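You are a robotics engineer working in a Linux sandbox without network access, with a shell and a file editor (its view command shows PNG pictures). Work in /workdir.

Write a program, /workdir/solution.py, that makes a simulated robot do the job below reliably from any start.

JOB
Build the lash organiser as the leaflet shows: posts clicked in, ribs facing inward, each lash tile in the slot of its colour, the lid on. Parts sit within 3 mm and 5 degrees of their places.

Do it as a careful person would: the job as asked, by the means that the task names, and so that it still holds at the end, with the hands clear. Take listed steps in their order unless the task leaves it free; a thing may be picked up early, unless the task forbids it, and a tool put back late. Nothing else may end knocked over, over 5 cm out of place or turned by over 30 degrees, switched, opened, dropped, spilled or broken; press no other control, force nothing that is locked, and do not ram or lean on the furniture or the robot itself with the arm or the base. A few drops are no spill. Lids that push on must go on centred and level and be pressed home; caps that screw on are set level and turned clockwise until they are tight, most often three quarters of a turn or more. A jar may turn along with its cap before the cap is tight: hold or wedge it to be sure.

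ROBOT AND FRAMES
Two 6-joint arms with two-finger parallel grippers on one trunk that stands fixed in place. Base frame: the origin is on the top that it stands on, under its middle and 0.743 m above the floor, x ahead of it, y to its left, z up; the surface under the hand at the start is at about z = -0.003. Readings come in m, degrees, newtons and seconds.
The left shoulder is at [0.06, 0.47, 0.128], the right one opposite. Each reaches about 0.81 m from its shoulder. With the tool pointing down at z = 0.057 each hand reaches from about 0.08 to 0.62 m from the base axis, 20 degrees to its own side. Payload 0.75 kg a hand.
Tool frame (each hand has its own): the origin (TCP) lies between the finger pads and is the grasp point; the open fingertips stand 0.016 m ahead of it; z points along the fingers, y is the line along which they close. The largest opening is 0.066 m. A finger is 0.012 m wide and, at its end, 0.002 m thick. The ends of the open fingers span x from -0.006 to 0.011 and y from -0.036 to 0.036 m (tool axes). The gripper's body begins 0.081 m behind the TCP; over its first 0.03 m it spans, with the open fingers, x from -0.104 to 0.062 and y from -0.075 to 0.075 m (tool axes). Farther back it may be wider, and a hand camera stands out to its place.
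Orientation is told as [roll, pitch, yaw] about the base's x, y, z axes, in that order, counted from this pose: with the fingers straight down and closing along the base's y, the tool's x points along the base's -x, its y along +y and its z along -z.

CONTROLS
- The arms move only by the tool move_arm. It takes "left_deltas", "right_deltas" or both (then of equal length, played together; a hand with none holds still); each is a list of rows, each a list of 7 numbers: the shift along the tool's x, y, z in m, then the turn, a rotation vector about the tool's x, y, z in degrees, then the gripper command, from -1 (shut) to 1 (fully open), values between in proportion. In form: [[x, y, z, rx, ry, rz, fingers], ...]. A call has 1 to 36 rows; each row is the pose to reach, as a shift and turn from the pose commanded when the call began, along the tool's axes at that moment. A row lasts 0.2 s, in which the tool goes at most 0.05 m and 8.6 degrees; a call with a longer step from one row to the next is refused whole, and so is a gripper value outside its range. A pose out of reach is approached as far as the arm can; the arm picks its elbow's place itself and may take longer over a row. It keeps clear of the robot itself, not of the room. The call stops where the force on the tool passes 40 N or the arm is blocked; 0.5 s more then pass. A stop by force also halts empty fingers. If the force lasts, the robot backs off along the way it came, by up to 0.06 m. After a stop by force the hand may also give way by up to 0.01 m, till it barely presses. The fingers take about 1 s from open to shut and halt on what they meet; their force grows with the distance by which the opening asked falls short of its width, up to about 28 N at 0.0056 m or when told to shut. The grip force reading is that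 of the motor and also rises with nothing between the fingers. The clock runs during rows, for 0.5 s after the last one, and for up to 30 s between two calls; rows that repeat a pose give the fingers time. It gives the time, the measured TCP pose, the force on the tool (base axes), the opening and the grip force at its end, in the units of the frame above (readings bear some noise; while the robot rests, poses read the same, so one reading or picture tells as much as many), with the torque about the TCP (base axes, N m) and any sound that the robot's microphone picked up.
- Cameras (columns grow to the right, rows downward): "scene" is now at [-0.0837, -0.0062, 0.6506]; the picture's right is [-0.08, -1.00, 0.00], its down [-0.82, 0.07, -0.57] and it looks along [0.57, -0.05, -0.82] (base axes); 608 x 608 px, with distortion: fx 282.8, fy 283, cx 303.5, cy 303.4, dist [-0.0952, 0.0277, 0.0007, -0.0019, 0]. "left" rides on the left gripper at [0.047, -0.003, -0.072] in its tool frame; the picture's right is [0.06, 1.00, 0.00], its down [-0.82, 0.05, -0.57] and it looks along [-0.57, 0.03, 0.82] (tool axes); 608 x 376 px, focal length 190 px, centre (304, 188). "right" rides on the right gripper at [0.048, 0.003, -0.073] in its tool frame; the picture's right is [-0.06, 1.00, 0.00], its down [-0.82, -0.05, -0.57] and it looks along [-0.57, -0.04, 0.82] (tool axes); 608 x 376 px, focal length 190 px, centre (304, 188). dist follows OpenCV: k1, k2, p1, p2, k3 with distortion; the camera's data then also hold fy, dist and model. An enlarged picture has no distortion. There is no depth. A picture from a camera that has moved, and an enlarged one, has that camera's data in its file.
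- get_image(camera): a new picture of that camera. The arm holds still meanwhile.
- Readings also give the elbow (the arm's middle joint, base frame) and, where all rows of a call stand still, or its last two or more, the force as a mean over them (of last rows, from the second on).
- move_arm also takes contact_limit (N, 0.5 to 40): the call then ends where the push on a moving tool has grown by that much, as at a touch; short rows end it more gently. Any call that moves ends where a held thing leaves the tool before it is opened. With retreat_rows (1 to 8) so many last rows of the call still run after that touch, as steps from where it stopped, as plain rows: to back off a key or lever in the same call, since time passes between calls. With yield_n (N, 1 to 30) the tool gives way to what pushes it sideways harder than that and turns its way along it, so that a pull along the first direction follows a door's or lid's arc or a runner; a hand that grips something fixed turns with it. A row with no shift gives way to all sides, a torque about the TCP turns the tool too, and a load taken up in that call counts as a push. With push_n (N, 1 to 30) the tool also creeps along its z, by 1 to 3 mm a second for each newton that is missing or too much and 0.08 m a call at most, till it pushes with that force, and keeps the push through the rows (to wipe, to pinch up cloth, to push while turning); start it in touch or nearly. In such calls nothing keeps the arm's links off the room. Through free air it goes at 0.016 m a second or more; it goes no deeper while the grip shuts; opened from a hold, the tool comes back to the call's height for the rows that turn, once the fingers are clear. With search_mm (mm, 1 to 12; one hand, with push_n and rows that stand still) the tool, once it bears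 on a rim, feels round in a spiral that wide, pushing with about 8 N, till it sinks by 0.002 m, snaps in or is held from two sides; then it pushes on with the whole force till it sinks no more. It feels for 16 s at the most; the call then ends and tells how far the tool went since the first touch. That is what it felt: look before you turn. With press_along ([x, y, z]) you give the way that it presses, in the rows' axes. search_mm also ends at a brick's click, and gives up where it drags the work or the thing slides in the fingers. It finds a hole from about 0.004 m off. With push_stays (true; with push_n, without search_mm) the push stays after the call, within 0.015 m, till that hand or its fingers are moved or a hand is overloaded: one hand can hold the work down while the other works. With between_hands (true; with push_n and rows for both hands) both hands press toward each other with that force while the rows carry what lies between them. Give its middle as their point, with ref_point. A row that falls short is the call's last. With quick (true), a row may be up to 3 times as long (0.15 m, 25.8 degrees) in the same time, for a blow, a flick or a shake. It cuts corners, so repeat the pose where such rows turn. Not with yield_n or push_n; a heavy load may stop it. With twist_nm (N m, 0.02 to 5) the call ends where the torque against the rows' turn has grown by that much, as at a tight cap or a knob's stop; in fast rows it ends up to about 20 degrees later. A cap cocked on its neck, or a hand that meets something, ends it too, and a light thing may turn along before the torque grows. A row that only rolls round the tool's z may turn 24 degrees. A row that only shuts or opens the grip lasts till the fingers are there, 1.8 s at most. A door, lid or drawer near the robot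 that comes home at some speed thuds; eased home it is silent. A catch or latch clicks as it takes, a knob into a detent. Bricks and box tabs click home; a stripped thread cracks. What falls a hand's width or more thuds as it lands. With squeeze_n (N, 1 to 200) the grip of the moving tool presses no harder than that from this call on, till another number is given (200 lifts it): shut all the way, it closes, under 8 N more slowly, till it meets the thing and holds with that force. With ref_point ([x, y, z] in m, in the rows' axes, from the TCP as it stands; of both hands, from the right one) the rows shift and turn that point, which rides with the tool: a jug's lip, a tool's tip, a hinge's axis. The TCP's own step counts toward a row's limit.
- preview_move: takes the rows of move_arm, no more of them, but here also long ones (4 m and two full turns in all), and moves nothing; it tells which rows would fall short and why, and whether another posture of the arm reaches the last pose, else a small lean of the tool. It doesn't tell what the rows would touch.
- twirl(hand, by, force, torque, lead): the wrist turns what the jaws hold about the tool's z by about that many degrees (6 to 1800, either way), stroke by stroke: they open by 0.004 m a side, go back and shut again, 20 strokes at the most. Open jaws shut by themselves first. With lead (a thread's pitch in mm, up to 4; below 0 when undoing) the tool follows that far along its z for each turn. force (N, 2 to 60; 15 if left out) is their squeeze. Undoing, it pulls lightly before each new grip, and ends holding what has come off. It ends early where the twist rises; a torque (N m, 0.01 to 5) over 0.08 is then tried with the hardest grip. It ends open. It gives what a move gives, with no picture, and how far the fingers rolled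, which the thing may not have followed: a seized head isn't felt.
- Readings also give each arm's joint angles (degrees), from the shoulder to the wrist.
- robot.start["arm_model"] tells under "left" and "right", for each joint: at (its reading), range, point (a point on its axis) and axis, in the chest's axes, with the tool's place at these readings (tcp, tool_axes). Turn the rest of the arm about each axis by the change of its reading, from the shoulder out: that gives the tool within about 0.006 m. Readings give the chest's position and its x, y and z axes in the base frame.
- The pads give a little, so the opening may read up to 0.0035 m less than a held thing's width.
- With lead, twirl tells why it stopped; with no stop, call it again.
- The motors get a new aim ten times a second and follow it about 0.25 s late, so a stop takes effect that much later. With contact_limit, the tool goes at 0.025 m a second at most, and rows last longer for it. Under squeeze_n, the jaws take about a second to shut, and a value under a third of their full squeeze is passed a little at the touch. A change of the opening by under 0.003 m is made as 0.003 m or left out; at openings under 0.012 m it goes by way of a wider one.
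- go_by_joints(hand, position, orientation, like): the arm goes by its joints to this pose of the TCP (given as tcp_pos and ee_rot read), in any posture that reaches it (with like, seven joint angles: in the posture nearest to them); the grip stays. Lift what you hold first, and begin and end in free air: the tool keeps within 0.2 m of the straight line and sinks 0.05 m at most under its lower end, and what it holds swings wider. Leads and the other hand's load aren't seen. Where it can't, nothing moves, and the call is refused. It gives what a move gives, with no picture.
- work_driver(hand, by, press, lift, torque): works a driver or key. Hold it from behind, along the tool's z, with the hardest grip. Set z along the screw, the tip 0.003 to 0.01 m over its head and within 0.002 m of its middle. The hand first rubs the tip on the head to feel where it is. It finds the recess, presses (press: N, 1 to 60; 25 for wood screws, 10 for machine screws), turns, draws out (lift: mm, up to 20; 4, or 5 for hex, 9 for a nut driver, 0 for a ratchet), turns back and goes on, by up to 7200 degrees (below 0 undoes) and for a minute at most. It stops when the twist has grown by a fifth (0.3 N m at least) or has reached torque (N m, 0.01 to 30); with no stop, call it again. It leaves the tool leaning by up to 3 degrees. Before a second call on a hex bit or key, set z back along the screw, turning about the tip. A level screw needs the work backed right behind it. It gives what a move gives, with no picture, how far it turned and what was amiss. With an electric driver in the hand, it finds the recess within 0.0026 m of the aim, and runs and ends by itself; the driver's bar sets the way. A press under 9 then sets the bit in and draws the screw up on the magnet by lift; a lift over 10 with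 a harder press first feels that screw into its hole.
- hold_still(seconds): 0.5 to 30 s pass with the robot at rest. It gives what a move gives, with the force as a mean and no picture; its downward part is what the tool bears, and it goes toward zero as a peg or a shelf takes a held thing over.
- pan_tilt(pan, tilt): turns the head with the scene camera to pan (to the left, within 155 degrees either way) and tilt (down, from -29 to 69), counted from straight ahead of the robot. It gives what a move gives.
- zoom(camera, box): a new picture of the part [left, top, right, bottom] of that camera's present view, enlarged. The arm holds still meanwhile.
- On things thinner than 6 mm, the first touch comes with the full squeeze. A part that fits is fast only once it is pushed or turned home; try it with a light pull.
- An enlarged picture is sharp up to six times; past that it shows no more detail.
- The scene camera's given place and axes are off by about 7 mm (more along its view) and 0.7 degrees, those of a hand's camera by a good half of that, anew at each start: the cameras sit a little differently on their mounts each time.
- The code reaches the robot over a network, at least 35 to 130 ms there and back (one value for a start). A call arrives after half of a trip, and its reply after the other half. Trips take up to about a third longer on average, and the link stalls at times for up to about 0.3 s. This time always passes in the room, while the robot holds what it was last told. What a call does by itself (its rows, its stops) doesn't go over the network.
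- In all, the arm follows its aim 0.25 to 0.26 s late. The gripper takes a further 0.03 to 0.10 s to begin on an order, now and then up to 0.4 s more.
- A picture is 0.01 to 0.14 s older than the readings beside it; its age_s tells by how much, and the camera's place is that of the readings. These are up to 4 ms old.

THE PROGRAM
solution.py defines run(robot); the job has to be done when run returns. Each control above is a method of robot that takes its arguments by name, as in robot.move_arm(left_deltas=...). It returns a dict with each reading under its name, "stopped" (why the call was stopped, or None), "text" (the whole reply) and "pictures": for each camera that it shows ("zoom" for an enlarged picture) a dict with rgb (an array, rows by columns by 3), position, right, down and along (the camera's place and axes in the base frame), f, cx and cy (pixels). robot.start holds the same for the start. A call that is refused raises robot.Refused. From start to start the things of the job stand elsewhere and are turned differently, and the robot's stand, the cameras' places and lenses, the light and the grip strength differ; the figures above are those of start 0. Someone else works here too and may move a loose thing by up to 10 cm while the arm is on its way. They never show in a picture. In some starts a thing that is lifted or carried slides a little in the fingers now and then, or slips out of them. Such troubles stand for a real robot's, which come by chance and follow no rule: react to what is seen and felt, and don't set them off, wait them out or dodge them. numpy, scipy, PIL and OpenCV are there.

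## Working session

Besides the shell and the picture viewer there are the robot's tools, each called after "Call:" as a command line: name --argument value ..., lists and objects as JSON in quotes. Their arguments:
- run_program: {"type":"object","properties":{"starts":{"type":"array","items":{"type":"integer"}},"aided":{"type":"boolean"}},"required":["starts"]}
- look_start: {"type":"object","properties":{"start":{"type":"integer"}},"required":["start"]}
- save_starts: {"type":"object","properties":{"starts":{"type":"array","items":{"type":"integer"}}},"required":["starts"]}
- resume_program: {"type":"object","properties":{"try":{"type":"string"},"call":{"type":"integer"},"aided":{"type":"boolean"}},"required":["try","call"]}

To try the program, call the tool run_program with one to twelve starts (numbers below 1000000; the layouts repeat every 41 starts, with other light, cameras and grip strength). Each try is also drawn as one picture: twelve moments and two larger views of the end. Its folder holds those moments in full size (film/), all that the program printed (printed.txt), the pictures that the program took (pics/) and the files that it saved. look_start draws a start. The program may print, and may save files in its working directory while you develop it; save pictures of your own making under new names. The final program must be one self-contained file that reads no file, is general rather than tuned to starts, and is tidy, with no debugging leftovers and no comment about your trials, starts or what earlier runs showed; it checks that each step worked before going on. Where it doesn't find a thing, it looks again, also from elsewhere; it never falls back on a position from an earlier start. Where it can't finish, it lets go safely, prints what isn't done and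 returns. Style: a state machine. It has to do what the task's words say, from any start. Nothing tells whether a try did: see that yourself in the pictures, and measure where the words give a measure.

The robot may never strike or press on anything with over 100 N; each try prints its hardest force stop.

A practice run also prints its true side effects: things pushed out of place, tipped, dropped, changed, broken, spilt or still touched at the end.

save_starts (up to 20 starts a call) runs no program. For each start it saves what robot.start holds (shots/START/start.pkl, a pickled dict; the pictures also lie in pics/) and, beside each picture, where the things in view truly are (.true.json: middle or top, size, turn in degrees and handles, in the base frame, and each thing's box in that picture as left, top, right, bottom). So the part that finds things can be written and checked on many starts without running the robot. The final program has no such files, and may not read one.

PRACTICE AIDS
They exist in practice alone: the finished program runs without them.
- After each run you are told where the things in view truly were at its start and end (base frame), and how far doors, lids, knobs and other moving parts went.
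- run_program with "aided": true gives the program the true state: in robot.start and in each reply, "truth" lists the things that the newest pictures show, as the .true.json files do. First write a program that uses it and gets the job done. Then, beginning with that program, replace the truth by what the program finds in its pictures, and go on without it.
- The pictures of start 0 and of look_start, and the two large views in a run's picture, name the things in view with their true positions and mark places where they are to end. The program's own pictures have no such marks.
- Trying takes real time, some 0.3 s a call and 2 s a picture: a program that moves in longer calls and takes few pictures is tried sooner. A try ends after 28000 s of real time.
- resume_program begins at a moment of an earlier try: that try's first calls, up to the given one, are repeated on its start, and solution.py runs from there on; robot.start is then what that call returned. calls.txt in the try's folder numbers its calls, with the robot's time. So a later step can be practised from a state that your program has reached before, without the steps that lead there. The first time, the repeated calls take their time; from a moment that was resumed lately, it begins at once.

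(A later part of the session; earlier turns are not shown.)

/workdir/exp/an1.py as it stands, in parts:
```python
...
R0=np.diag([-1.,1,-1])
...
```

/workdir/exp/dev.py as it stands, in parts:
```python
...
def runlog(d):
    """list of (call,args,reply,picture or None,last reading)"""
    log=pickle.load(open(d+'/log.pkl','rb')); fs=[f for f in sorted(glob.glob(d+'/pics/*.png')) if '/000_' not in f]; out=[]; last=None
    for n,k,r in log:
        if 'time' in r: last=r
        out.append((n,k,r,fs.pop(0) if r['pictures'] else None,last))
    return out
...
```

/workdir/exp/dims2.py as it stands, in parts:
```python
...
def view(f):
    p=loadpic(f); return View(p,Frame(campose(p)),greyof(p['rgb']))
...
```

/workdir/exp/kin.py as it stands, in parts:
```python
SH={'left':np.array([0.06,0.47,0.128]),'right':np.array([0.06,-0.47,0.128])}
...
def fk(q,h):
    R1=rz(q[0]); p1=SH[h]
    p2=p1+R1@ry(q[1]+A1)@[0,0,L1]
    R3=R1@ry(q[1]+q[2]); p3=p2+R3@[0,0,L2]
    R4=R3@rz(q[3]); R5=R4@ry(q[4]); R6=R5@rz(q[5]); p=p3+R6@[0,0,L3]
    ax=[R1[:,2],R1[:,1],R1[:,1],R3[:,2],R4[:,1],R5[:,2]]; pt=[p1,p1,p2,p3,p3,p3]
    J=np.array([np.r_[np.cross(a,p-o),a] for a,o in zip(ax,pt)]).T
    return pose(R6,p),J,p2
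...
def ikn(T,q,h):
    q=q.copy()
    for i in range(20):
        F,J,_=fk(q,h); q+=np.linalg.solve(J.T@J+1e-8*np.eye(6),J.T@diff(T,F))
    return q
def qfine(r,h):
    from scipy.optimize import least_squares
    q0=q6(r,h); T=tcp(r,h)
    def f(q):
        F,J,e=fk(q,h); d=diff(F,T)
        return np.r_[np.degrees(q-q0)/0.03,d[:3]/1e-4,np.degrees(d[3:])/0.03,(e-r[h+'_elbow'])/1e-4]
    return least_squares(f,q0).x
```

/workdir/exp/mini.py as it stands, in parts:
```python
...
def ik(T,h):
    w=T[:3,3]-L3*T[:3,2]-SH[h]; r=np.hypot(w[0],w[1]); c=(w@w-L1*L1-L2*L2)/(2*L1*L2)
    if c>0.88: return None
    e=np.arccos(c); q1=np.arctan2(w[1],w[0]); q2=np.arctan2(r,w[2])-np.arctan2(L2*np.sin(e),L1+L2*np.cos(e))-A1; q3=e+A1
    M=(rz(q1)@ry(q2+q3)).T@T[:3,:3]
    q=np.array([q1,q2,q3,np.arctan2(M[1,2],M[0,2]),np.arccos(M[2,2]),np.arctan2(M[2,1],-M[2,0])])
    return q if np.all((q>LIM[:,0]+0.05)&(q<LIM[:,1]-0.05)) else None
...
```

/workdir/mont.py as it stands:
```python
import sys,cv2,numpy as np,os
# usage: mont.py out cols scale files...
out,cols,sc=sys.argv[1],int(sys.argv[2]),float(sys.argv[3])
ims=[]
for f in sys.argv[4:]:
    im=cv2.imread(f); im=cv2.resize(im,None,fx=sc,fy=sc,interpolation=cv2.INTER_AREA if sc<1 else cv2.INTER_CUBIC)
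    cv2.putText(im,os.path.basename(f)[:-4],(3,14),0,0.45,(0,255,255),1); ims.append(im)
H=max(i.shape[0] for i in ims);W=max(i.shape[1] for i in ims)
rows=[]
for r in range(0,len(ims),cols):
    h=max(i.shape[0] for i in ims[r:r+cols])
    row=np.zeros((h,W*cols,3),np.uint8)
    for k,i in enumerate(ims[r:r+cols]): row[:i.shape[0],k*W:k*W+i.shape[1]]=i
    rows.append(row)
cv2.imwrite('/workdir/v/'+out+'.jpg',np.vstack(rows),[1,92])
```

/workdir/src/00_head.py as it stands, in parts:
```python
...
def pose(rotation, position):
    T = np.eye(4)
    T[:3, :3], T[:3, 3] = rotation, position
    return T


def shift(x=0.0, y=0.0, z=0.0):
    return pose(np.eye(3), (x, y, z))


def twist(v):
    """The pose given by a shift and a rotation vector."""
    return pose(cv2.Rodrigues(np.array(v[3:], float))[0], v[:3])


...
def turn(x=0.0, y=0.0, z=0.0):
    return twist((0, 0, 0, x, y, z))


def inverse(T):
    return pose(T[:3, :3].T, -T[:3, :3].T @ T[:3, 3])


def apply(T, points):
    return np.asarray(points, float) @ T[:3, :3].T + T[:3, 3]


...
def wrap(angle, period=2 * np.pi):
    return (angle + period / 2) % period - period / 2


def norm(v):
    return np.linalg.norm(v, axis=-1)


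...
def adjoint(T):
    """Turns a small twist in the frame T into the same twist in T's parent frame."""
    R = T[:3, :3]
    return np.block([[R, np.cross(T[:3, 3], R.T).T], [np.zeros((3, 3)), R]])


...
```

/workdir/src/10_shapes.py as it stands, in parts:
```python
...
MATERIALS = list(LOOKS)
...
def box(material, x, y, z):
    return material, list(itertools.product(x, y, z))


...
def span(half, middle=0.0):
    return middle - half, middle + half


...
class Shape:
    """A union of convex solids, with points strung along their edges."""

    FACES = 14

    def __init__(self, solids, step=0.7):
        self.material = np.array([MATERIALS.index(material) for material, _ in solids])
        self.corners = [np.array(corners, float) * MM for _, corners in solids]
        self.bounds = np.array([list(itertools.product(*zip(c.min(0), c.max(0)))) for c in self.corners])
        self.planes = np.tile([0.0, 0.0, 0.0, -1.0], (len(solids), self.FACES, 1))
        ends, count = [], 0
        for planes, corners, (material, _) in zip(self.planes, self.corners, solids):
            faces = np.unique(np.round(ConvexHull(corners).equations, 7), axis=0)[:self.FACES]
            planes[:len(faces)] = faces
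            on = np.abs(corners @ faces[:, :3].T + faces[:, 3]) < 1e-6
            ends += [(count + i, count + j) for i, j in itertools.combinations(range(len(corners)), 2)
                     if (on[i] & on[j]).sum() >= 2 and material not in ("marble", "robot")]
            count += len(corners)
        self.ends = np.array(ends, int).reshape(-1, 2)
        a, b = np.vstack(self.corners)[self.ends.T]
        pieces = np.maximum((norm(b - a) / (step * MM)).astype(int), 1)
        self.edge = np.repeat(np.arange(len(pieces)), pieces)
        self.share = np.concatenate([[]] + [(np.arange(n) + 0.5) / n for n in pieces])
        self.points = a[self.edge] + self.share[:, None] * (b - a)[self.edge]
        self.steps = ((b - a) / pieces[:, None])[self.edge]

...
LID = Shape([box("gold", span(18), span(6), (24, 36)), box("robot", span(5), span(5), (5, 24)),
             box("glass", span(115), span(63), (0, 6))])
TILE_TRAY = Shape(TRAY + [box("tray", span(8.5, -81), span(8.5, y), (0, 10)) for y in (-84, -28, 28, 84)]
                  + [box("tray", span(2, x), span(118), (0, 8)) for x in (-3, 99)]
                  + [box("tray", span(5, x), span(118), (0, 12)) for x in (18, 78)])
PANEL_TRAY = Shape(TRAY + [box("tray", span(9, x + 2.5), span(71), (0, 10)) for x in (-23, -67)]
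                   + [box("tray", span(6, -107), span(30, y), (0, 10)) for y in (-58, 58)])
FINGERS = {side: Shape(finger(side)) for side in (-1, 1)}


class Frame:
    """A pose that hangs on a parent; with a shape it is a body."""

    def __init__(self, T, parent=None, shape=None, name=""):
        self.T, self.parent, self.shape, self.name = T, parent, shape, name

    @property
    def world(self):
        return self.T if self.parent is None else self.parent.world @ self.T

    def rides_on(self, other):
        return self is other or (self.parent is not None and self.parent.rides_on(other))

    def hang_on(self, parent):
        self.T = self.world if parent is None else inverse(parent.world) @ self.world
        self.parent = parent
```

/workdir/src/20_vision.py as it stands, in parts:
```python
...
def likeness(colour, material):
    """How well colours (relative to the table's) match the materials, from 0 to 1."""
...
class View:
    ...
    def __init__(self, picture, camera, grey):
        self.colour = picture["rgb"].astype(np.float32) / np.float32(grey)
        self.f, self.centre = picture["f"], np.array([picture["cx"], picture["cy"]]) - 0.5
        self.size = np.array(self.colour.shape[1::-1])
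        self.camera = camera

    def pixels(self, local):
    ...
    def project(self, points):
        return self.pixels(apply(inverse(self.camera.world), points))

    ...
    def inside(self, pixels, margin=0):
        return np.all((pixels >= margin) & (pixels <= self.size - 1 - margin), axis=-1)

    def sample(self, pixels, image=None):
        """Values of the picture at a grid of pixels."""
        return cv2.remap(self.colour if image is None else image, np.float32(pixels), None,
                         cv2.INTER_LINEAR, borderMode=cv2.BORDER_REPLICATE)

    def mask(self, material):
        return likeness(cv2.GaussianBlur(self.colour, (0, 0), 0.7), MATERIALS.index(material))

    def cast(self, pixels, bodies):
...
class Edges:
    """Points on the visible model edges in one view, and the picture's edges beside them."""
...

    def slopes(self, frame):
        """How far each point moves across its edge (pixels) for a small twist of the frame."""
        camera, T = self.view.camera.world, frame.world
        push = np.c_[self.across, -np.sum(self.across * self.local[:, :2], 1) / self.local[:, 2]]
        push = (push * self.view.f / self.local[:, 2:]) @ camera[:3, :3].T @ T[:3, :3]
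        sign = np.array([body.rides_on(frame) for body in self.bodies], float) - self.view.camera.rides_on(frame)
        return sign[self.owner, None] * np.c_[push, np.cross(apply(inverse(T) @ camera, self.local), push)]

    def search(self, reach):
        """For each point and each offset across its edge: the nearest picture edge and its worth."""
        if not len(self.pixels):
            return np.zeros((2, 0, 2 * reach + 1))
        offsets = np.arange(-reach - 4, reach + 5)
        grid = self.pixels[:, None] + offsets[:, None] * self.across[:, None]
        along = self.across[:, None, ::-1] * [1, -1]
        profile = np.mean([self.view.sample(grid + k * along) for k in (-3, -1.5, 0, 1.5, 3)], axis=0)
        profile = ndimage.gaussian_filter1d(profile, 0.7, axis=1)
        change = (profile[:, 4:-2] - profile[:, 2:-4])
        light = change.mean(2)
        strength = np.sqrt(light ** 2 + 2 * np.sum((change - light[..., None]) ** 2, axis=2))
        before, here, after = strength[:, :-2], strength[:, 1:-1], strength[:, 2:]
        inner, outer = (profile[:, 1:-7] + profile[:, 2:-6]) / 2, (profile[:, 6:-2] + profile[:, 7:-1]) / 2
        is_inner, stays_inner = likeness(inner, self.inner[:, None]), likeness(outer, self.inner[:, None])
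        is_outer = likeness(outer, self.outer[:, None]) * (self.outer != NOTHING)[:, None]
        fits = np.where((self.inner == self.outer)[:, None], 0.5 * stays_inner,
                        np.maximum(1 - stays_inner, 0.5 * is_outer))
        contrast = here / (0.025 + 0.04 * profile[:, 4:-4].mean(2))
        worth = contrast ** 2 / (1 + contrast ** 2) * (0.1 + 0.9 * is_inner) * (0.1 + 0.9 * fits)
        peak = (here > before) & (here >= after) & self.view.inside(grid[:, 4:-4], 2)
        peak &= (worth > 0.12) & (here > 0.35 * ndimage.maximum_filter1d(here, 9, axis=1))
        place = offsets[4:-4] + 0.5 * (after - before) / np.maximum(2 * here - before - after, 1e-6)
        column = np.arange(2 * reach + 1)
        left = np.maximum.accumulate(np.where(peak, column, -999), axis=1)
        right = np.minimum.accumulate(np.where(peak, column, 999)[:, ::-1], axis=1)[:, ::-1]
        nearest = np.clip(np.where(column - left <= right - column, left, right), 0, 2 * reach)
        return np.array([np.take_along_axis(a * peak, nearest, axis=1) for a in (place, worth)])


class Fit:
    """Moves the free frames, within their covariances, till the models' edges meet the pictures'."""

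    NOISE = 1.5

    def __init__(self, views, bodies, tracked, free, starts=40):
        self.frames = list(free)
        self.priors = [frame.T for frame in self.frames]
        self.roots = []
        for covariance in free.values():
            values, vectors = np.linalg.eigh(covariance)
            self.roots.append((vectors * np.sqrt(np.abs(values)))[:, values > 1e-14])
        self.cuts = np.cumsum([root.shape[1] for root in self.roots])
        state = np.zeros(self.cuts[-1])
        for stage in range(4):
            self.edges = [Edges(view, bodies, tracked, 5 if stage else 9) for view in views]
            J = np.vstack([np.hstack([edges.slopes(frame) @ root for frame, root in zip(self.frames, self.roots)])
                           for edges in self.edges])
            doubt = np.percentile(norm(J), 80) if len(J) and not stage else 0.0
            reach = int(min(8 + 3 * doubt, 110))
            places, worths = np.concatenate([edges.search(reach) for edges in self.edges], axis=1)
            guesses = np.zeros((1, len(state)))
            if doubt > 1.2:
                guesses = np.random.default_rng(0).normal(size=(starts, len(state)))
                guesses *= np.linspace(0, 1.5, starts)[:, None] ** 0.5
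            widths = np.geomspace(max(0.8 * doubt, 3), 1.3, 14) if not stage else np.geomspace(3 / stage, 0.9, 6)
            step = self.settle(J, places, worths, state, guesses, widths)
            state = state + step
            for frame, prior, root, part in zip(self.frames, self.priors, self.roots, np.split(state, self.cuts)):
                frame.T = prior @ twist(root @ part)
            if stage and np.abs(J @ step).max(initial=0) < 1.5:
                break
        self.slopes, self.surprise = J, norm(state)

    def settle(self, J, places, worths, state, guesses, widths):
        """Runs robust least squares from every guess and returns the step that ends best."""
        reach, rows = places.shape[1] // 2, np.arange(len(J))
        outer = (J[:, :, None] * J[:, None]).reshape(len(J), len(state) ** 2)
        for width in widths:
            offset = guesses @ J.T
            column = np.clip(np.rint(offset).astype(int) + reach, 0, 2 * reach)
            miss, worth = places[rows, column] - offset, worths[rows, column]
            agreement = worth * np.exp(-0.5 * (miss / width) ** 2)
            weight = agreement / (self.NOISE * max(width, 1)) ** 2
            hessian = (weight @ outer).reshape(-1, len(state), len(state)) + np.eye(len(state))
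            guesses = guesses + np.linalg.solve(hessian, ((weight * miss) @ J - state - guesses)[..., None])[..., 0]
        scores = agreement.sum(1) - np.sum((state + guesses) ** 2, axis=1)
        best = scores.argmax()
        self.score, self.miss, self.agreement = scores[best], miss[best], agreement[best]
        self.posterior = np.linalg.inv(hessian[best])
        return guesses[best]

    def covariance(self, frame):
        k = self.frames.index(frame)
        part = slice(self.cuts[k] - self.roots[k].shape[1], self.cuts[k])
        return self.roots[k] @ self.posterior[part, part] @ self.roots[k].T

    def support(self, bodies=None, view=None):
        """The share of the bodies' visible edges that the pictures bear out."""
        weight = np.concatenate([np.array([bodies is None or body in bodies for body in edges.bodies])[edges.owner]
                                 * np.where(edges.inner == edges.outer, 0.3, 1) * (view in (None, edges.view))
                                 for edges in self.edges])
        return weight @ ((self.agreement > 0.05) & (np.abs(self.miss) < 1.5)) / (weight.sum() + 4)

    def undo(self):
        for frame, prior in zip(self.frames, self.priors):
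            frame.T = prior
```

```bash
cd /workdir && cat > exp/an4.py <<'E'
exec(open('/workdir/exp/dev.py').read())
exec(open('/workdir/exp/kin.py').read()); R0=DOWNWARD[:3,:3]
exec(open('/workdir/exp/mini.py').read())
ALL=[]
for s in (0,1,3,6,8,12,15,18):
    L=runlog(f'runs/008_start{s}')
    for h in ('left','right'):
        rows=[]
        for n,k,r,f,last in L:
            if n=='go_by_joints' and k['hand']==h: C=pose(R0,k['position']); qp=qfine(r,h); cp=ik(C,h)
            if n=='move_arm' and h+'_deltas' in k:
                x=k[h+'_deltas'][-1]; C=C@twist(np.r_[x[:3],np.radians(x[3:6])]); q=qfine(r,h); c=ikn(C,q,h)
                T,J,e=fk(q,h); w=T[:3,3]-0.2*T[:3,2]; rad=np.r_[np.cos(q[0]),np.sin(q[0]),0]
                lev=[(e-SH[h])@rad,(w-e)@rad,(T[:3,3]-w)@rad,-J[2,3],-J[2,4],T[2,1]]
                rows.append(np.r_[(q-c)/DEG,(q-qp)/DEG,(c-cp)/DEG,lev]); qp=q; cp=c
        ALL.append(np.array(rows))
for r in ALL[0]: print(r[:6],r[6:12],r[12:18].round(1))
for j in range(6):
    cols={1:[18,19,20],2:[19,20],3:[21],4:[22],5:[23]}.get(j,[])
    A=np.vstack(ALL); m=abs(A[:,6+j])>0.15; X=np.c_[-np.sign(A[m,6+j]),A[m][:,cols]]; b=np.linalg.lstsq(X,A[m,j],rcond=None)[0]; print(j,b,np.std(A[m,j]-X@b))
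    o=[]
    for A in ALL:
        m=abs(A[:,6+j])>0.15; X=np.c_[-np.sign(A[m,6+j]),A[m][:,cols]@b[1:]]; c=np.linalg.lstsq(X,A[m,j],rcond=None)[0]; o.append(np.r_[c,np.std(A[m,j]-X@c)])
    print(np.array(o).T)
E
python3 exp/an4.py
```

```text
[ 0.3   0.54  0.53  0.06 -0.    0.06] [-82.63  -0.45   0.49  -0.04  -0.06   0.24] [-83.2   0.    0.    0.    0.    0. ]
[-0.05  0.76  0.66 -0.03  0.42  0.67] [ -0.35  42.09 -35.69   3.54 -23.01 -29.72] [ -0.   41.9 -35.8   3.6 -23.4 -30.3]
[-0.06  0.92  0.39  0.12  0.22  0.29] [-0.    0.16 -0.27  0.16 -0.2  -0.38] [ 0.  0. -0. -0.  0.  0.]
[-0.06  0.93  0.41 -0.09  0.24  0.24] [ 0.    0.01  0.02 -0.21  0.02 -0.05] [ 0. -0.  0. -0. -0.  0.]
[ 0.32  0.52  1.   -0.33 -0.4  -0.55] [-6.89  2.16 -3.36 31.26 22.51 92.55] [-7.3  2.6 -4.  31.5 23.2 93.3]
[-0.07  1.81  0.   -0.68 -0.31 -0.17] [ 1.61 -0.71  1.    1.65  2.09  2.37] [ 2. -2.  2.  2.  2.  2.]
[-0.41  1.95  0.19 -0.05 -0.35 -0.39] [-0.04 -0.16  0.48  0.92  0.26  0.08] [ 0.3 -0.3  0.3  0.3  0.3  0.3]
[-0.38  1.84  0.25 -0.22 -0.29 -0.55] [ 0.33 -0.4   0.37  0.13  0.36  0.14] [ 0.3 -0.3  0.3  0.3  0.3  0.3]
[-0.33  1.6   0.63 -0.31 -0.33 -0.45] [ 0.34 -0.55  0.68  0.21  0.26  0.4 ] [ 0.3 -0.3  0.3  0.3  0.3  0.3]
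[-0.34  1.8   0.31 -0.45 -0.18 -0.06] [ 0.3  -0.1  -0.03  0.16  0.45  0.69] [ 0.3 -0.3  0.3  0.3  0.3  0.3]
[ 0.2   0.47  1.02 -0.06  0.28  0.43] [-4.66  3.88 -4.48 -4.81 -4.75 -4.71] [-5.2  5.2 -5.2 -5.2 -5.2 -5.2]
[ 0.42  0.6   0.78 -0.18  0.52  0.52] [-0.09  0.43 -0.55 -0.42 -0.06 -0.22] [-0.3  0.3 -0.3 -0.3 -0.3 -0.3]
[ 0.33  0.41  1.11 -0.13  0.19  0.42] [-0.39  0.11  0.04 -0.25 -0.63 -0.4 ] [-0.3  0.3 -0.3 -0.3 -0.3 -0.3]
[ 0.39  0.73  0.51 -0.19  0.51  0.43] [-0.24  0.62 -0.9  -0.36  0.03 -0.29] [-0.3  0.3 -0.3 -0.3 -0.3 -0.3]
[ 0.26  0.64  0.78 -0.06  0.37  0.53] [-0.43  0.21 -0.03 -0.17 -0.44 -0.2 ] [-0.3  0.3 -0.3 -0.3 -0.3 -0.3]
[-0.34  1.65  0.09  0.26  0.31  0.36] [  11.07  -19.17   28.99  -20.57  -26.38 -113.59] [  11.7  -20.2   29.7  -20.9  -26.3 -113.4]
[-0.17  1.48  0.13 -0.41 -0.05 -0.02] [ 2.17 -2.17  2.04  1.32  1.63  1.62] [ 2. -2.  2.  2.  2.  2.]
[-0.46  1.54  0.11  0.04  0.03 -0.27] [ 0.02 -0.23  0.27  0.76  0.38  0.05] [ 0.3 -0.3  0.3  0.3  0.3  0.3]
[-0.17  1.48  0.35 -0.22 -0.26 -0.05] [ 0.59 -0.37  0.55  0.04  0.01  0.51] [ 0.3 -0.3  0.3  0.3  0.3  0.3]
[-0.05  1.43  0.28 -0.53 -0.25  0.12] [ 0.42 -0.35  0.23 -0.01  0.31  0.48] [ 0.3 -0.3  0.3  0.3  0.3  0.3]
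[-0.33  1.62  0.11 -0.08 -0.09 -0.16] [ 0.01 -0.11  0.13  0.76  0.46  0.01] [ 0.3 -0.3  0.3  0.3  0.3  0.3]
[0.28 0.53 0.71 0.07 0.6  0.53] [-4.59  4.11 -4.6  -5.06 -4.51 -4.5 ] [-5.2  5.2 -5.2 -5.2 -5.2 -5.2]
[0.31 0.62 0.67 0.08 0.61 0.54] [-0.27  0.4  -0.34 -0.29 -0.29 -0.3 ] [-0.3  0.3 -0.3 -0.3 -0.3 -0.3]
[0.4  0.73 0.68 0.06 0.53 0.58] [-0.21  0.41 -0.29 -0.32 -0.39 -0.26] [-0.3  0.3 -0.3 -0.3 -0.3 -0.3]
[ 0.37  0.58  0.68 -0.03  0.58  0.45] [-0.33  0.15 -0.31 -0.39 -0.25 -0.42] [-0.3  0.3 -0.3 -0.3 -0.3 -0.3]
[ 0.48  0.54  0.82 -0.04  0.33  0.46] [-0.19  0.26 -0.15 -0.31 -0.54 -0.3 ] [-0.3  0.3 -0.3 -0.3 -0.3 -0.3]
[ 0.43  1.29  0.59 -0.08 -0.56  0.54] [-5.21 -6.38  5.38  0.01 11.76 -6.94] [-5.2 -7.1  5.6  0.  12.6 -7. ]
[-0.29  0.37  1.24  0.04 -0.18 -0.66] [ 10.49  13.57 -23.49   2.7    0.86 191.73] [ 11.2  14.5 -24.1   2.6   0.5 192.9]
[0.22 0.57 0.93 0.24 0.05 0.35] [  -5.27    3.32   -5.32   -7.69   18.8  -241.89] [  -5.8    3.1   -5.    -7.9   18.6 -242.9]
[ 0.37  0.41  1.14  0.08 -0.17  0.69] [ -0.18   0.01  -0.06  -0.59   0.81 -13.16] [ -0.3   0.2  -0.3  -0.4   1.  -13.5]
[ 0.23  1.78 -0.36  0.01  0.56 -0.84] [ -1.57 -19.96  33.53  17.06 -35.73 172.29] [ -1.4 -21.3  35.   17.1 -36.5 173.8]
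[ 0.09  1.42 -0.07  0.18  0.35 -0.7 ] [ -0.74  -9.25  14.89   7.3  -15.4   72.56] [ -0.6  -8.9  14.6   7.1 -15.2  72.4]
[ 0.21  0.87  1.08  0.2  -0.13  0.53] [   0.12  -11.64   -8.17  -26.38   51.44 -117.7 ] [  -0.   -11.1   -9.3  -26.4   51.9 -118.9]
[-0.52  0.48  0.8   0.26 -0.18 -0.29] [86.57 -0.4  -0.28  0.05 -0.05 -0.81] [87.3  0.  -0.  -0.  -0.  -0. ]
0 [0.26] 0.12668171264159975
[[0.28 0.35 0.22 0.27 0.18 0.31 0.33 0.25 0.28 0.27 0.21 0.3  0.19 0.27 0.25 0.22]
 [0.   0.   0.   0.   0.   0.   0.   0.   0.   0.   0.   0.   0.   0.   0.   0.  ]
 [0.13 0.1  0.11 0.1  0.12 0.13 0.12 0.08 0.12 0.1  0.09 0.09 0.09 0.16 0.15 0.1 ]]
1 [0.64 4.49 1.1  1.62] 0.2372456941531801
[[0.57 0.74 0.61 0.63 0.66 0.71 0.69 0.61 0.65 0.6  0.7  0.54 0.66 0.53 0.66 0.56]
 [1.   0.93 1.05 1.   0.91 1.14 0.96 1.09 0.91 1.1  1.03 1.13 0.96 1.15 0.95 0.94]
 [0.16 0.17 0.32 0.2  0.19 0.27 0.18 0.17 0.12 0.18 0.15 0.18 0.17 0.26 0.23 0.33]]
2 [0.38 1.83 0.48] 0.29938963566588866
[[0.29 0.38 0.41 0.4  0.25 0.41 0.38 0.43 0.41 0.52 0.25 0.45 0.27 0.32 0.38 0.43]
 [0.93 1.01 1.07 1.04 1.15 0.59 1.13 0.97 1.14 0.94 0.81 1.04 0.86 0.88 1.13 1.28]
 [0.24 0.33 0.23 0.25 0.27 0.46 0.15 0.19 0.21 0.24 0.36 0.16 0.27 0.22 0.31 0.34]]
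3 [0.13 2.29] 0.17645571862441883
[[ 0.07  0.11  0.11  0.08  0.11  0.1   0.11  0.14  0.3   0.14  0.12  0.13  0.19  0.09  0.16  0.1 ]
 [ 0.81  0.84  0.88  1.11  1.24  1.33  1.96  1.8  -0.97  1.55  0.28  0.88  1.3   0.75  1.31  0.41]
 [ 0.16  0.19  0.14  0.16  0.14  0.12  0.21  0.15  0.22  0.13  0.13  0.15  0.16  0.21  0.14  0.11]]
4 [0.11 2.19] 0.21107161468924174
[[ 0.25  0.18  0.14  0.06  0.19  0.07  0.03  0.1   0.05  0.1   0.1   0.13  0.14  0.14  0.1   0.06]
 [ 1.31  0.81  0.41  1.51 -0.24 -1.77  0.9   0.89  1.03  1.68  1.94  0.64  0.74  1.23  0.96  2.03]
 [ 0.14  0.23  0.16  0.21  0.17  0.26  0.16  0.15  0.21  0.17  0.25  0.16  0.18  0.19  0.21  0.21]]
5 [ 0.26 -0.18] 0.24673468019425268
[[  0.38   0.26   0.22   0.27   0.24   0.29   0.33   0.3    0.16   0.27   0.26   0.34   0.22   0.14   0.25   0.33]
 [  3.39   9.6   -0.83  -1.7    5.31   3.36   0.99  -1.43   7.3   -1.59  -6.17 -27.26   0.71  -0.93  -2.9    4.46]
 [  0.25   0.23   0.16   0.23   0.2    0.2    0.18   0.21   0.35   0.2    0.22   0.15   0.26   0.32   0.2    0.24]]
```

```bash
cd /workdir
cat > /tmp/t.py <<'E'
exec(open('/workdir/exp/dev.py').read())
exec(open('/workdir/exp/kin.py').read()); R0=DOWNWARD[:3,:3]
exec(open('/workdir/exp/mini.py').read())
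rows=[]
for s in (0,1,3,6,8,12,15,18):
    L=runlog(f'runs/008_start{s}')
    for h in ('left','right'):
        for n,k,r,f,last in L:
            if n=='go_by_joints' and k['hand']==h: C=pose(R0,k['position'])
            if n=='move_arm' and h+'_deltas' in k:
                x=k[h+'_deltas'][-1]; C=C@twist(np.r_[x[:3],np.radians(x[3:6])]); q=qfine(r,h); c=ikn(C,q,h)
                T,J,e=fk(q,h); w=T[:3,3]-0.2*T[:3,2]; rad=np.r_[np.cos(q[0]),np.sin(q[0]),0]
                lev=[(e-SH[h])@rad,(w-e)@rad,(T[:3,3]-w)@rad,-J[2,3],-J[2,4],T[2,1]]
                rows.append(np.r_[(q-c)/DEG,J.T@np.r_[r[h+'_force'],r[h+'_torque']],lev])
A=np.array(rows)
for j in range(6):
    cols={1:[12,13,14],2:[13,14],3:[15],4:[16],5:[17]}.get(j,[])
    X=np.c_[A[:,j],A[:,cols]]; b=np.linalg.lstsq(X,A[:,6+j],rcond=None)[0]; print(j,'K',b[0]/DEG,'sag',-b[1:]/b[0],np.std(A[:,6+j]),np.std(A[:,6+j]-X@b))
print(L[10][2]['text']); print(L[10][2].keys())
E
python3 /tmp/t.py; head -20 runs/008_start0/calls.txt; ls -la --time-style=full-iso runs/008_start0/pics | sed -n '4,30p' | awk '{print $7,$9}' | grep png
```

```text
0 K 52.98746955942914 sag [] 0.6713715529653624 0.614467290236894
1 K -33.592759131580664 sag [5.93 3.27 0.29] 0.7301803851680734 0.5879596194181025
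2 K 318.82252637779277 sag [1.6 0.9] 3.2281552867462406 1.8339857387020349
3 K 31.450071637456283 sag [0.43] 0.2872183591440528 0.25024969584636264
4 K 204.13770796802925 sag [2.52] 2.3690467350442566 2.1925179564870145
5 K 15.139979953578344 sag [0.14] 0.1222766110336587 0.07879087489222127
time: 11.7
left_tcp_pos: [0.2146, 0.2336, 0.2146]
left_ee_rot: [-0.3, 0.8, -75.3]
left_force: [-0.4, 2.6, -1.1]
left_torque: [0.08, 0.12, -0.08]
left_opening: 0.066
left_grip_force: 0.0
left_joint angles: [56.8, -13.8, 0.0, 107.5, 0.0, 87.3, -18.5]
left_elbow: [0.0521, 0.4821, 0.4339]
right_tcp_pos: [0.3017, -0.6188, 0.2152]
right_ee_rot: [0.7, 0.9, -0.1]
right_force: [7.1, -3.1, 3.3]
right_torque: [0.12, 0.08, -0.16]
right_opening: 0.066
right_grip_force: 0.1
right_joint angles: [-31.7, -13.4, 0.0, 107.0, 0.1, 87.6, -31.6]
right_elbow: [0.05, -0.4638, 0.434]
left joints allow a turn about the tool's z of: [150.0, -190.0]
chest position: [0.0001, 0.0001, 0.1278]
chest axes: [[1.0, 0.0, 0.0], [0.0, 1.0, 0.0], [0.0, 0.0, 1.0]]
head pan, tilt: [-4.1, 62.4]
dict_keys(['stopped', 'text', 'time', 'left_tcp_pos', 'left_ee_rot', 'left_force', 'left_torque', 'left_opening', 'left_grip_force', 'left_joint angles', 'left_elbow', 'right_tcp_pos', 'right_ee_rot', 'right_force', 'right_torque', 'right_opening', 'right_grip_force', 'right_joint angles', 'right_elbow', "left joints allow a turn about the tool's z of", 'chest position', 'chest axes', 'head pan, tilt', 'truth', 'pictures'])
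1 2.1 s go_by_joints
2 4.6 s go_by_joints
3 4.6 s get_image
4 4.7 s zoom
5 4.8 s zoom
6 4.9 s zoom
7 5.0 s zoom
8 5.1 s zoom
9 5.1 s zoom
10 5.2 s zoom
11 11.4 s move_arm
12 15.4 s move_arm
13 15.6 s get_image
14 15.7 s zoom
15 17.1 s move_arm
16 17.1 s get_image
17 17.2 s zoom
18 18.6 s move_arm
19 23.4 s move_arm
20 23.5 s get_image
00:00:00.000000000 000_left.png
00:00:00.000000000 000_right.png
00:00:00.000000000 000_scene.png
00:00:00.000000000 003_scene.png
00:00:00.000000000 004_zoom.png
00:00:00.000000000 005_zoom.png
00:00:00.000000000 006_zoom.png
00:00:00.000000000 007_zoom.png
00:00:00.000000000 008_zoom.png
00:00:00.000000000 009_zoom.png
00:00:00.000000000 010_zoom.png
00:00:00.000000000 014_left.png
00:00:00.000000000 015_zoom.png
```

```bash
cd /workdir && python3 mont.py a 2 1.2 runs/006_start0/pics/{037,040,043,045}_*.png
```

```text
(no output)
```

View /workdir/v/a.jpg

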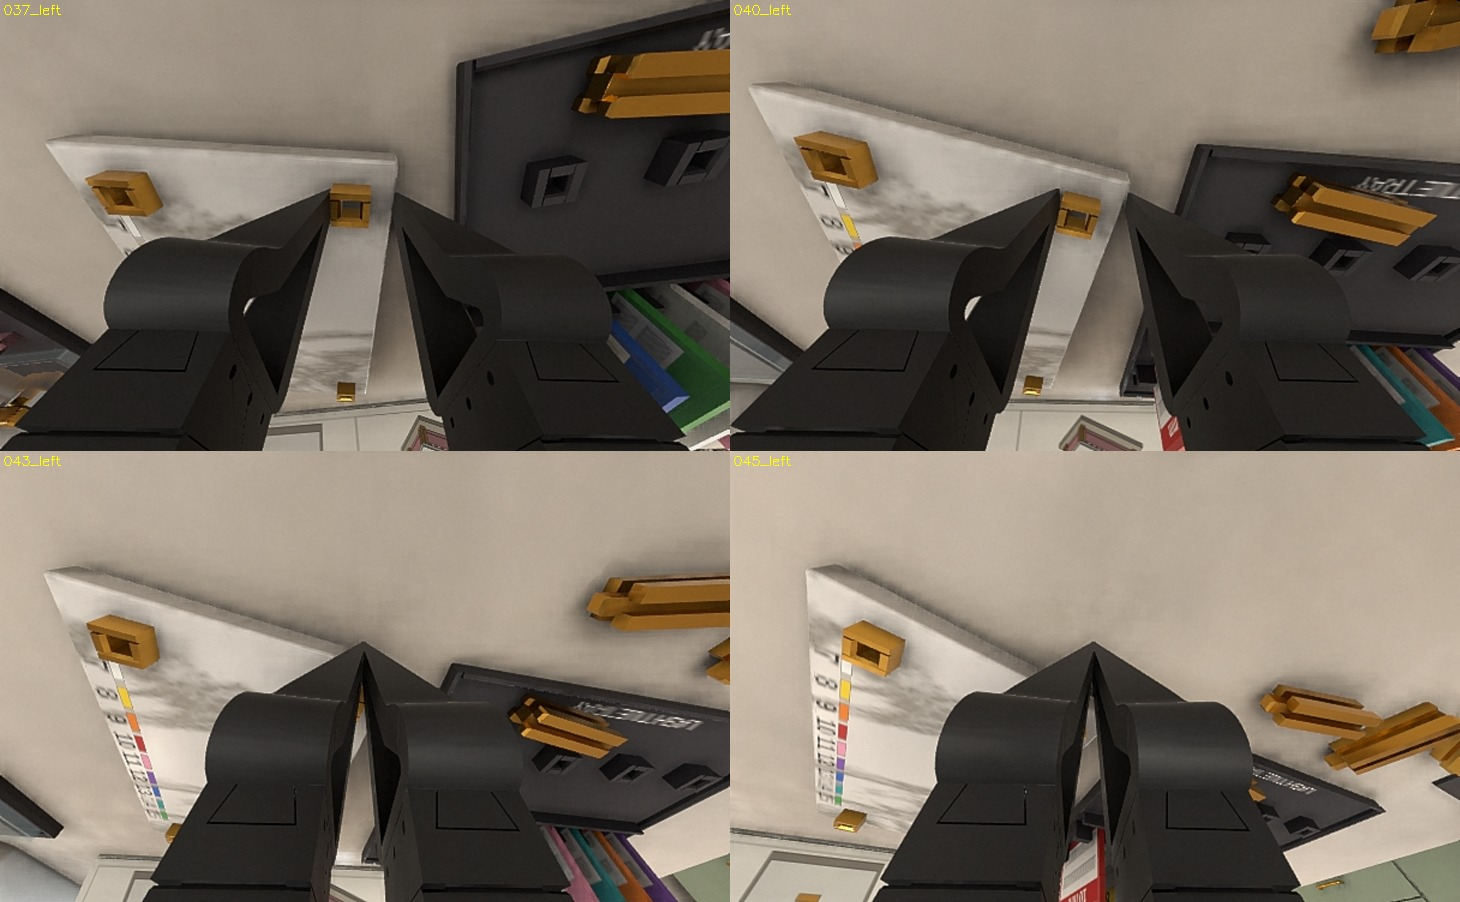

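```bash
cd /workdir && cp -r src exp/src_v0 && python3 - <<'E'
s=open('src/10_shapes.py').read()
s=s[:s.index('class Frame:')]
s=s.replace('''FINGERS = {''','''GRIPPER = Shape([box("robot", (-30, 30), span(75), (-125, -81)), box("robot", (25, 64), span(24), (-112, -70)),
                 box("robot", (-104, -25), span(26), (-140, -88)), box("robot", span(30), span(35), (-230, -120))])
SURROUNDINGS = Shape([box("robot", (-200, 60), span(55), (-20, 700)), box("robot", (590, 900), span(700), (-20, 300))]
                     + [box("robot", x, span(half, y), (-20, top)) for y in (-470, 470)
                        for x, half, top in (((-140, 165), 105, 12), ((-120, 135), 75, 170))])
FINGERS = {''')
s+='''# ---------------------------------------------------------------- frames and what is known of them

class Frame:
    """A pose that hangs on a parent; with a shape it is a body."""

    def __init__(self, T, parent=None, shape=None, name=""):
        self.T, self.parent, self.shape, self.name = T, parent, shape, name

    @property
    def world(self):
        return self.T if self.parent is None else self.parent.world @ self.T


class Belief:
    """The joint covariance of the frames' errors, each a small twist in its own axes."""

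    def __init__(self, doubts=()):
        self.slots, self.covariance = {}, np.zeros((0, 0))
        for frame, doubt in doubts:
            self.doubt(frame, doubt)

    def doubt(self, frame, covariance, keep=1.0):
        """Adds to the frame's covariance, keeping that share of its error so far."""
        if frame not in self.slots:
            self.slots[frame] = slice(len(self.covariance), len(self.covariance) + 6)
            self.covariance = np.pad(self.covariance, (0, 6))
        slot = self.slots[frame]
        self.covariance[slot] *= keep
        self.covariance[:, slot] *= keep
        self.covariance[slot, slot] += covariance
        return frame

    def place(self, frame, T, parent, covariance):
        """Gives the frame a new pose and forgets the old one."""
        frame.T, frame.parent = T, parent
        self.doubt(frame, covariance, keep=0.0)

    def motion(self, frame):
        """The frame's twist in the base's axes for each error."""
        motion = np.zeros((6, len(self.covariance)))
        while frame is not None:
            if frame in self.slots:
                motion[:, self.slots[frame]] = adjoint(frame.world)
            frame = frame.parent
        return motion

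    def rehang(self, frame, parent):
        """Hangs the frame on another parent where it is."""
        change = np.eye(len(self.covariance))
        change[self.slots[frame]] = adjoint(inverse(frame.world)) @ (self.motion(frame) - self.motion(parent))
        self.covariance = change @ self.covariance @ change.T
        frame.T, frame.parent = inverse(parent.world) @ frame.world, parent


'''
open('src/10_shapes.py','w').write(s)

s=open('src/20_vision.py').read()
a=s.index('    def slopes(self, frame):'); b=s.index('    def search(self, reach):')
s=s[:a]+'''    def slopes(self, belief):
        """How far each point moves across its edge (pixels) for each error."""
        camera = self.view.camera
        push = np.c_[self.across, -np.sum(self.across * self.local[:, :2], 1) / self.local[:, 2]]
        push = (push * self.view.f / self.local[:, 2:]) @ camera.world[:3, :3].T
        push = np.c_[push, np.cross(apply(camera.world, self.local), push)]
        slopes = -push @ belief.motion(camera)
        for number in set(self.owner):
            slopes[self.owner == number] += push[self.owner == number] @ belief.motion(self.bodies[number])
        return slopes

    def noise(self):
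        """Deviation of each point (pixels), from the picture's grain and the model's roughness."""
        roughness = np.array([body.shape.roughness for body in self.bodies])[self.owner]
        return np.hypot(1.2, roughness * self.view.f / self.local[:, 2])

'''+s[b:]
s=s[:s.index('class Fit:')]+'''class Fit:
    """Moves the frames, within their covariance, till the models' edges meet the pictures'."""

    def __init__(self, views, bodies, tracked, belief, starts=60):
        self.belief, self.priors = belief, {frame: frame.T for frame in belief.slots}
        values, vectors = np.linalg.eigh(belief.covariance)
        self.root = (vectors * np.sqrt(np.abs(values)))[:, values > 1e-13]
        state = np.zeros(self.root.shape[1])
        for stage in range(4):
            self.edges = [Edges(view, bodies, tracked, 5 if stage else 9) for view in views]
            J = np.vstack([edges.slopes(belief) for edges in self.edges]) @ self.root
            self.noise = np.concatenate([edges.noise() for edges in self.edges])
            doubt = np.percentile(norm(J), 90) if len(J) and not stage else 0.0
            reach = int(min(8 + 3 * doubt, 110))
            self.places, self.worths = np.concatenate([edges.search(reach) for edges in self.edges], axis=1)
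            ways, guesses = np.eye(len(state)), np.zeros((1, len(state)))
            if doubt > 1.2:
                ways = np.linalg.eigh(J.T @ J)[1][:, -12:]
                guesses = np.random.default_rng(0).normal(size=(starts, ways.shape[1]))
                guesses *= np.linspace(0, 1.5, starts)[:, None] ** 0.5
            widths = np.geomspace(3 / stage, 0.9, 6) if stage else np.geomspace(max(0.7 * doubt, 3), 1.3, 14)
            step = ways @ self.settle(J @ ways, state @ ways, guesses, widths)
            state = state + step
            errors = self.root @ state
            for frame, slot in belief.slots.items():
                frame.T = self.priors[frame] @ twist(errors[slot])
            if stage and np.abs(J @ step).max(initial=0) < 1.5:
                break
        self.surprise = norm(state)

    def settle(self, J, state, guesses, widths):
        """Runs robust least squares from every guess and returns the step that ends best."""
        reach, rows = self.places.shape[1] // 2, np.arange(len(J))
        for width in widths:
            offset = guesses @ J.T
            column = np.clip(np.rint(offset).astype(int) + reach, 0, 2 * reach)
            miss, worth = self.places[rows, column] - offset, self.worths[rows, column]
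            agreement = worth * np.exp(-0.5 * (miss / np.maximum(width, 0.6 * self.noise)) ** 2)
            weight = agreement / np.maximum(self.noise, 1.5 * width) ** 2
            hessian = (weight[:, None] * J.T) @ J + np.eye(len(state))
            guesses = guesses + np.linalg.solve(hessian, ((weight * miss) @ J - state - guesses)[..., None])[..., 0]
        scores = agreement.sum(1) - np.sum((state + guesses) ** 2, axis=1)
        best = scores.argmax()
        self.score, self.hessian = scores[best], hessian[best]
        self.borne_out = (agreement[best] > 0.05) & (np.abs(miss[best]) < 1.1 * self.noise)
        return guesses[best]

    def support(self, *bodies):
        """The share of the bodies' visible edges that the pictures bear out."""
        weight = np.concatenate([np.array([not bodies or body in bodies for body in edges.bodies])[edges.owner]
                                 * np.where(edges.inner == edges.outer, 0.2, 1) for edges in self.edges])
        return weight @ self.borne_out / (weight.sum() + 4)

    def accept(self):
        self.belief.covariance = self.root @ np.linalg.solve(self.hessian, self.root.T)

    def undo(self):
        for frame, prior in self.priors.items():
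            frame.T = prior


def likely_places(view, marks, region, level, known=(), count=4):
    """The level poses in the region at which the marks (material, weight, x, y, z in mm) match best."""
    cell = 3 * MM
    rim = int(max(np.hypot(x, y) for _, _, x, y, _ in marks) * MM / cell) + 2
    xs, ys = (np.arange(low - rim * cell, high + rim * cell, cell) for low, high in region)
    unexplained = 1 - view.silhouette(known)
    masks = {material: cv2.GaussianBlur(view.mask(material) * unexplained, (0, 0), 1.5)
             for material in {mark[0] for mark in marks}}
    plans = {}
    for material, z in {(mark[0], mark[4]) for mark in marks}:
        pixels = view.project(np.stack(np.broadcast_arrays(xs[:, None], ys, level + z * MM), axis=2))
        plans[material, z] = view.sample(pixels, masks[material]) * view.inside(pixels)
    yaws = np.arange(0, 360, 4) * DEG
    scores = np.zeros((len(yaws), len(xs) - 2 * rim, len(ys) - 2 * rim), np.float32)
    for score, yaw in zip(scores, yaws):
        cells = rim + np.rint(apply(turn(z=yaw), [mark[2:] for mark in marks]) * MM / cell).astype(int)
        for (material, weight, _, _, z), (i, j, _) in zip(marks, cells):
            score += weight * plans[material, z][i:i + score.shape[0], j:j + score.shape[1]]
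    scores /= sum(max(mark[1], 0) for mark in marks)
    places = []
    while len(places) < count and scores.max() > 0.3:
        k, i, j = np.unravel_index(scores.argmax(), scores.shape)
        places.append(shift(xs[i + rim], ys[j + rim], level) @ turn(z=yaws[k]))
        scores[np.abs(wrap(yaws - yaws[k], np.pi)) < 0.7, max(i - 5, 0):i + 6, max(j - 5, 0):j + 6] = 0
    return places


'''
s=s.replace('''        return likeness(cv2.GaussianBlur(self.colour, (0, 0), 0.7), MATERIALS.index(material))
''','''        if material not in self.masks:
            self.masks[material] = likeness(cv2.GaussianBlur(self.colour, (0, 0), 0.7), MATERIALS.index(material))
        return self.masks[material]

    def silhouette(self, bodies):
        """A picture that is 1 where the bodies' coloured solids are."""
        image = np.zeros(self.colour.shape[:2], np.float32)
        for body in bodies:
            for material, corners in zip(body.shape.material, body.shape.corners):
                if material >= MATERIALS.index("gold"):
                    outline = np.int32(np.clip(self.project(apply(body.world, corners)), -9999, 9999))
                    cv2.fillConvexPoly(image, cv2.convexHull(outline), 1.0)
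        return cv2.dilate(image, np.ones((3, 3)))
''').replace('''        self.camera = camera
''','''        self.camera, self.masks = camera, {}
''')
open('src/20_vision.py','w').write(s)
s=open('src/10_shapes.py').read()
s=s.replace('''    def __init__(self, solids, step=0.7):
''','''    def __init__(self, solids, roughness=0.35):
        self.roughness = roughness * MM
''').replace('(step * MM)','self.STEP').replace('    FACES = 14\n','    FACES, STEP = 14, 0.7 * MM\n')
s=s.replace('(0, 12)) for x in (18, 78)])','(0, 12)) for x in (18, 78)], roughness=2)').replace('(0, 10)) for y in (-58, 58)])','(0, 10)) for y in (-58, 58)], roughness=2)').replace('span(63), (0, 6))])','span(63), (0, 6))], roughness=1)')
open('src/10_shapes.py','w').write(s)
E
for s in 0 1 3 6; do python3 -c "
import pickle;d=pickle.load(open('shots/$s/start.pkl','rb'));print(d['head pan, tilt'],{k:v for k,v in d['pictures']['scene'].items() if k!='rgb'})"; done; cat runs/008_start0/pics/005_zoom.json; python3 mont.py a 4 0.72 runs/008_start{0,1,3,6,8,12,15,18}/pics/003_scene.png
```

```text
[-4.6, 55.2] {'position': array([-0.0837, -0.0062,  0.6506]), 'right': array([-0.0803, -0.9968,  0.    ]), 'down': array([-0.8188,  0.066 , -0.5703]), 'along': array([ 0.5685, -0.0458, -0.8214]), 'f': 282.8, 'cx': 303.5, 'cy': 303.4, 'fy': 283.0, 'dist': array([-0.0952,  0.0277,  0.0007, -0.0019,  0.    ]), 'model': 'radial', 'age_s': 0.094}
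[-1.7, 55.4] {'position': array([-0.0837, -0.0022,  0.6504]), 'right': array([-0.0292, -0.9996,  0.    ]), 'down': array([-0.8226,  0.024 , -0.568 ]), 'along': array([ 0.5678, -0.0166, -0.823 ]), 'f': 314.4, 'cx': 303.5, 'cy': 303.4, 'fy': 314.6, 'dist': array([-0.0952,  0.0277,  0.0007, -0.0019,  0.    ]), 'model': 'radial', 'age_s': 0.02}
[-3.7, 65.4] {'position': array([-0.0966, -0.0041,  0.6381]), 'right': array([-0.0645, -0.9979,  0.    ]), 'down': array([-0.9076,  0.0586, -0.4157]), 'along': array([ 0.4148, -0.0268, -0.9095]), 'f': 273.0, 'cx': 303.5, 'cy': 303.4, 'fy': 273.2, 'dist': array([-0.0952,  0.0277,  0.0007, -0.0019,  0.    ]), 'model': 'radial', 'age_s': 0.032}
[-7.1, 54.3] {'position': array([-0.0831, -0.0095,  0.6518]), 'right': array([-0.1229, -0.9924,  0.    ]), 'down': array([-0.8063,  0.0998, -0.583 ]), 'along': array([ 0.5786, -0.0716, -0.8125]), 'f': 317.0, 'cx': 303.5, 'cy': 303.4, 'fy': 317.3, 'dist': array([-0.0952,  0.0277,  0.0007, -0.0019,  0.    ]), 'model': 'radial', 'age_s': 0.11}
{"position": [-0.0838, -0.0062, 0.6506], "right": [-0.0804, -0.9968, 0.0], "down": [-0.8188, 0.0661, -0.5703], "along": [0.5685, -0.0459, -0.8214], "f": 1171.6, "cx": 754.9, "cy": 236.8, "age_s": 0.085}
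```

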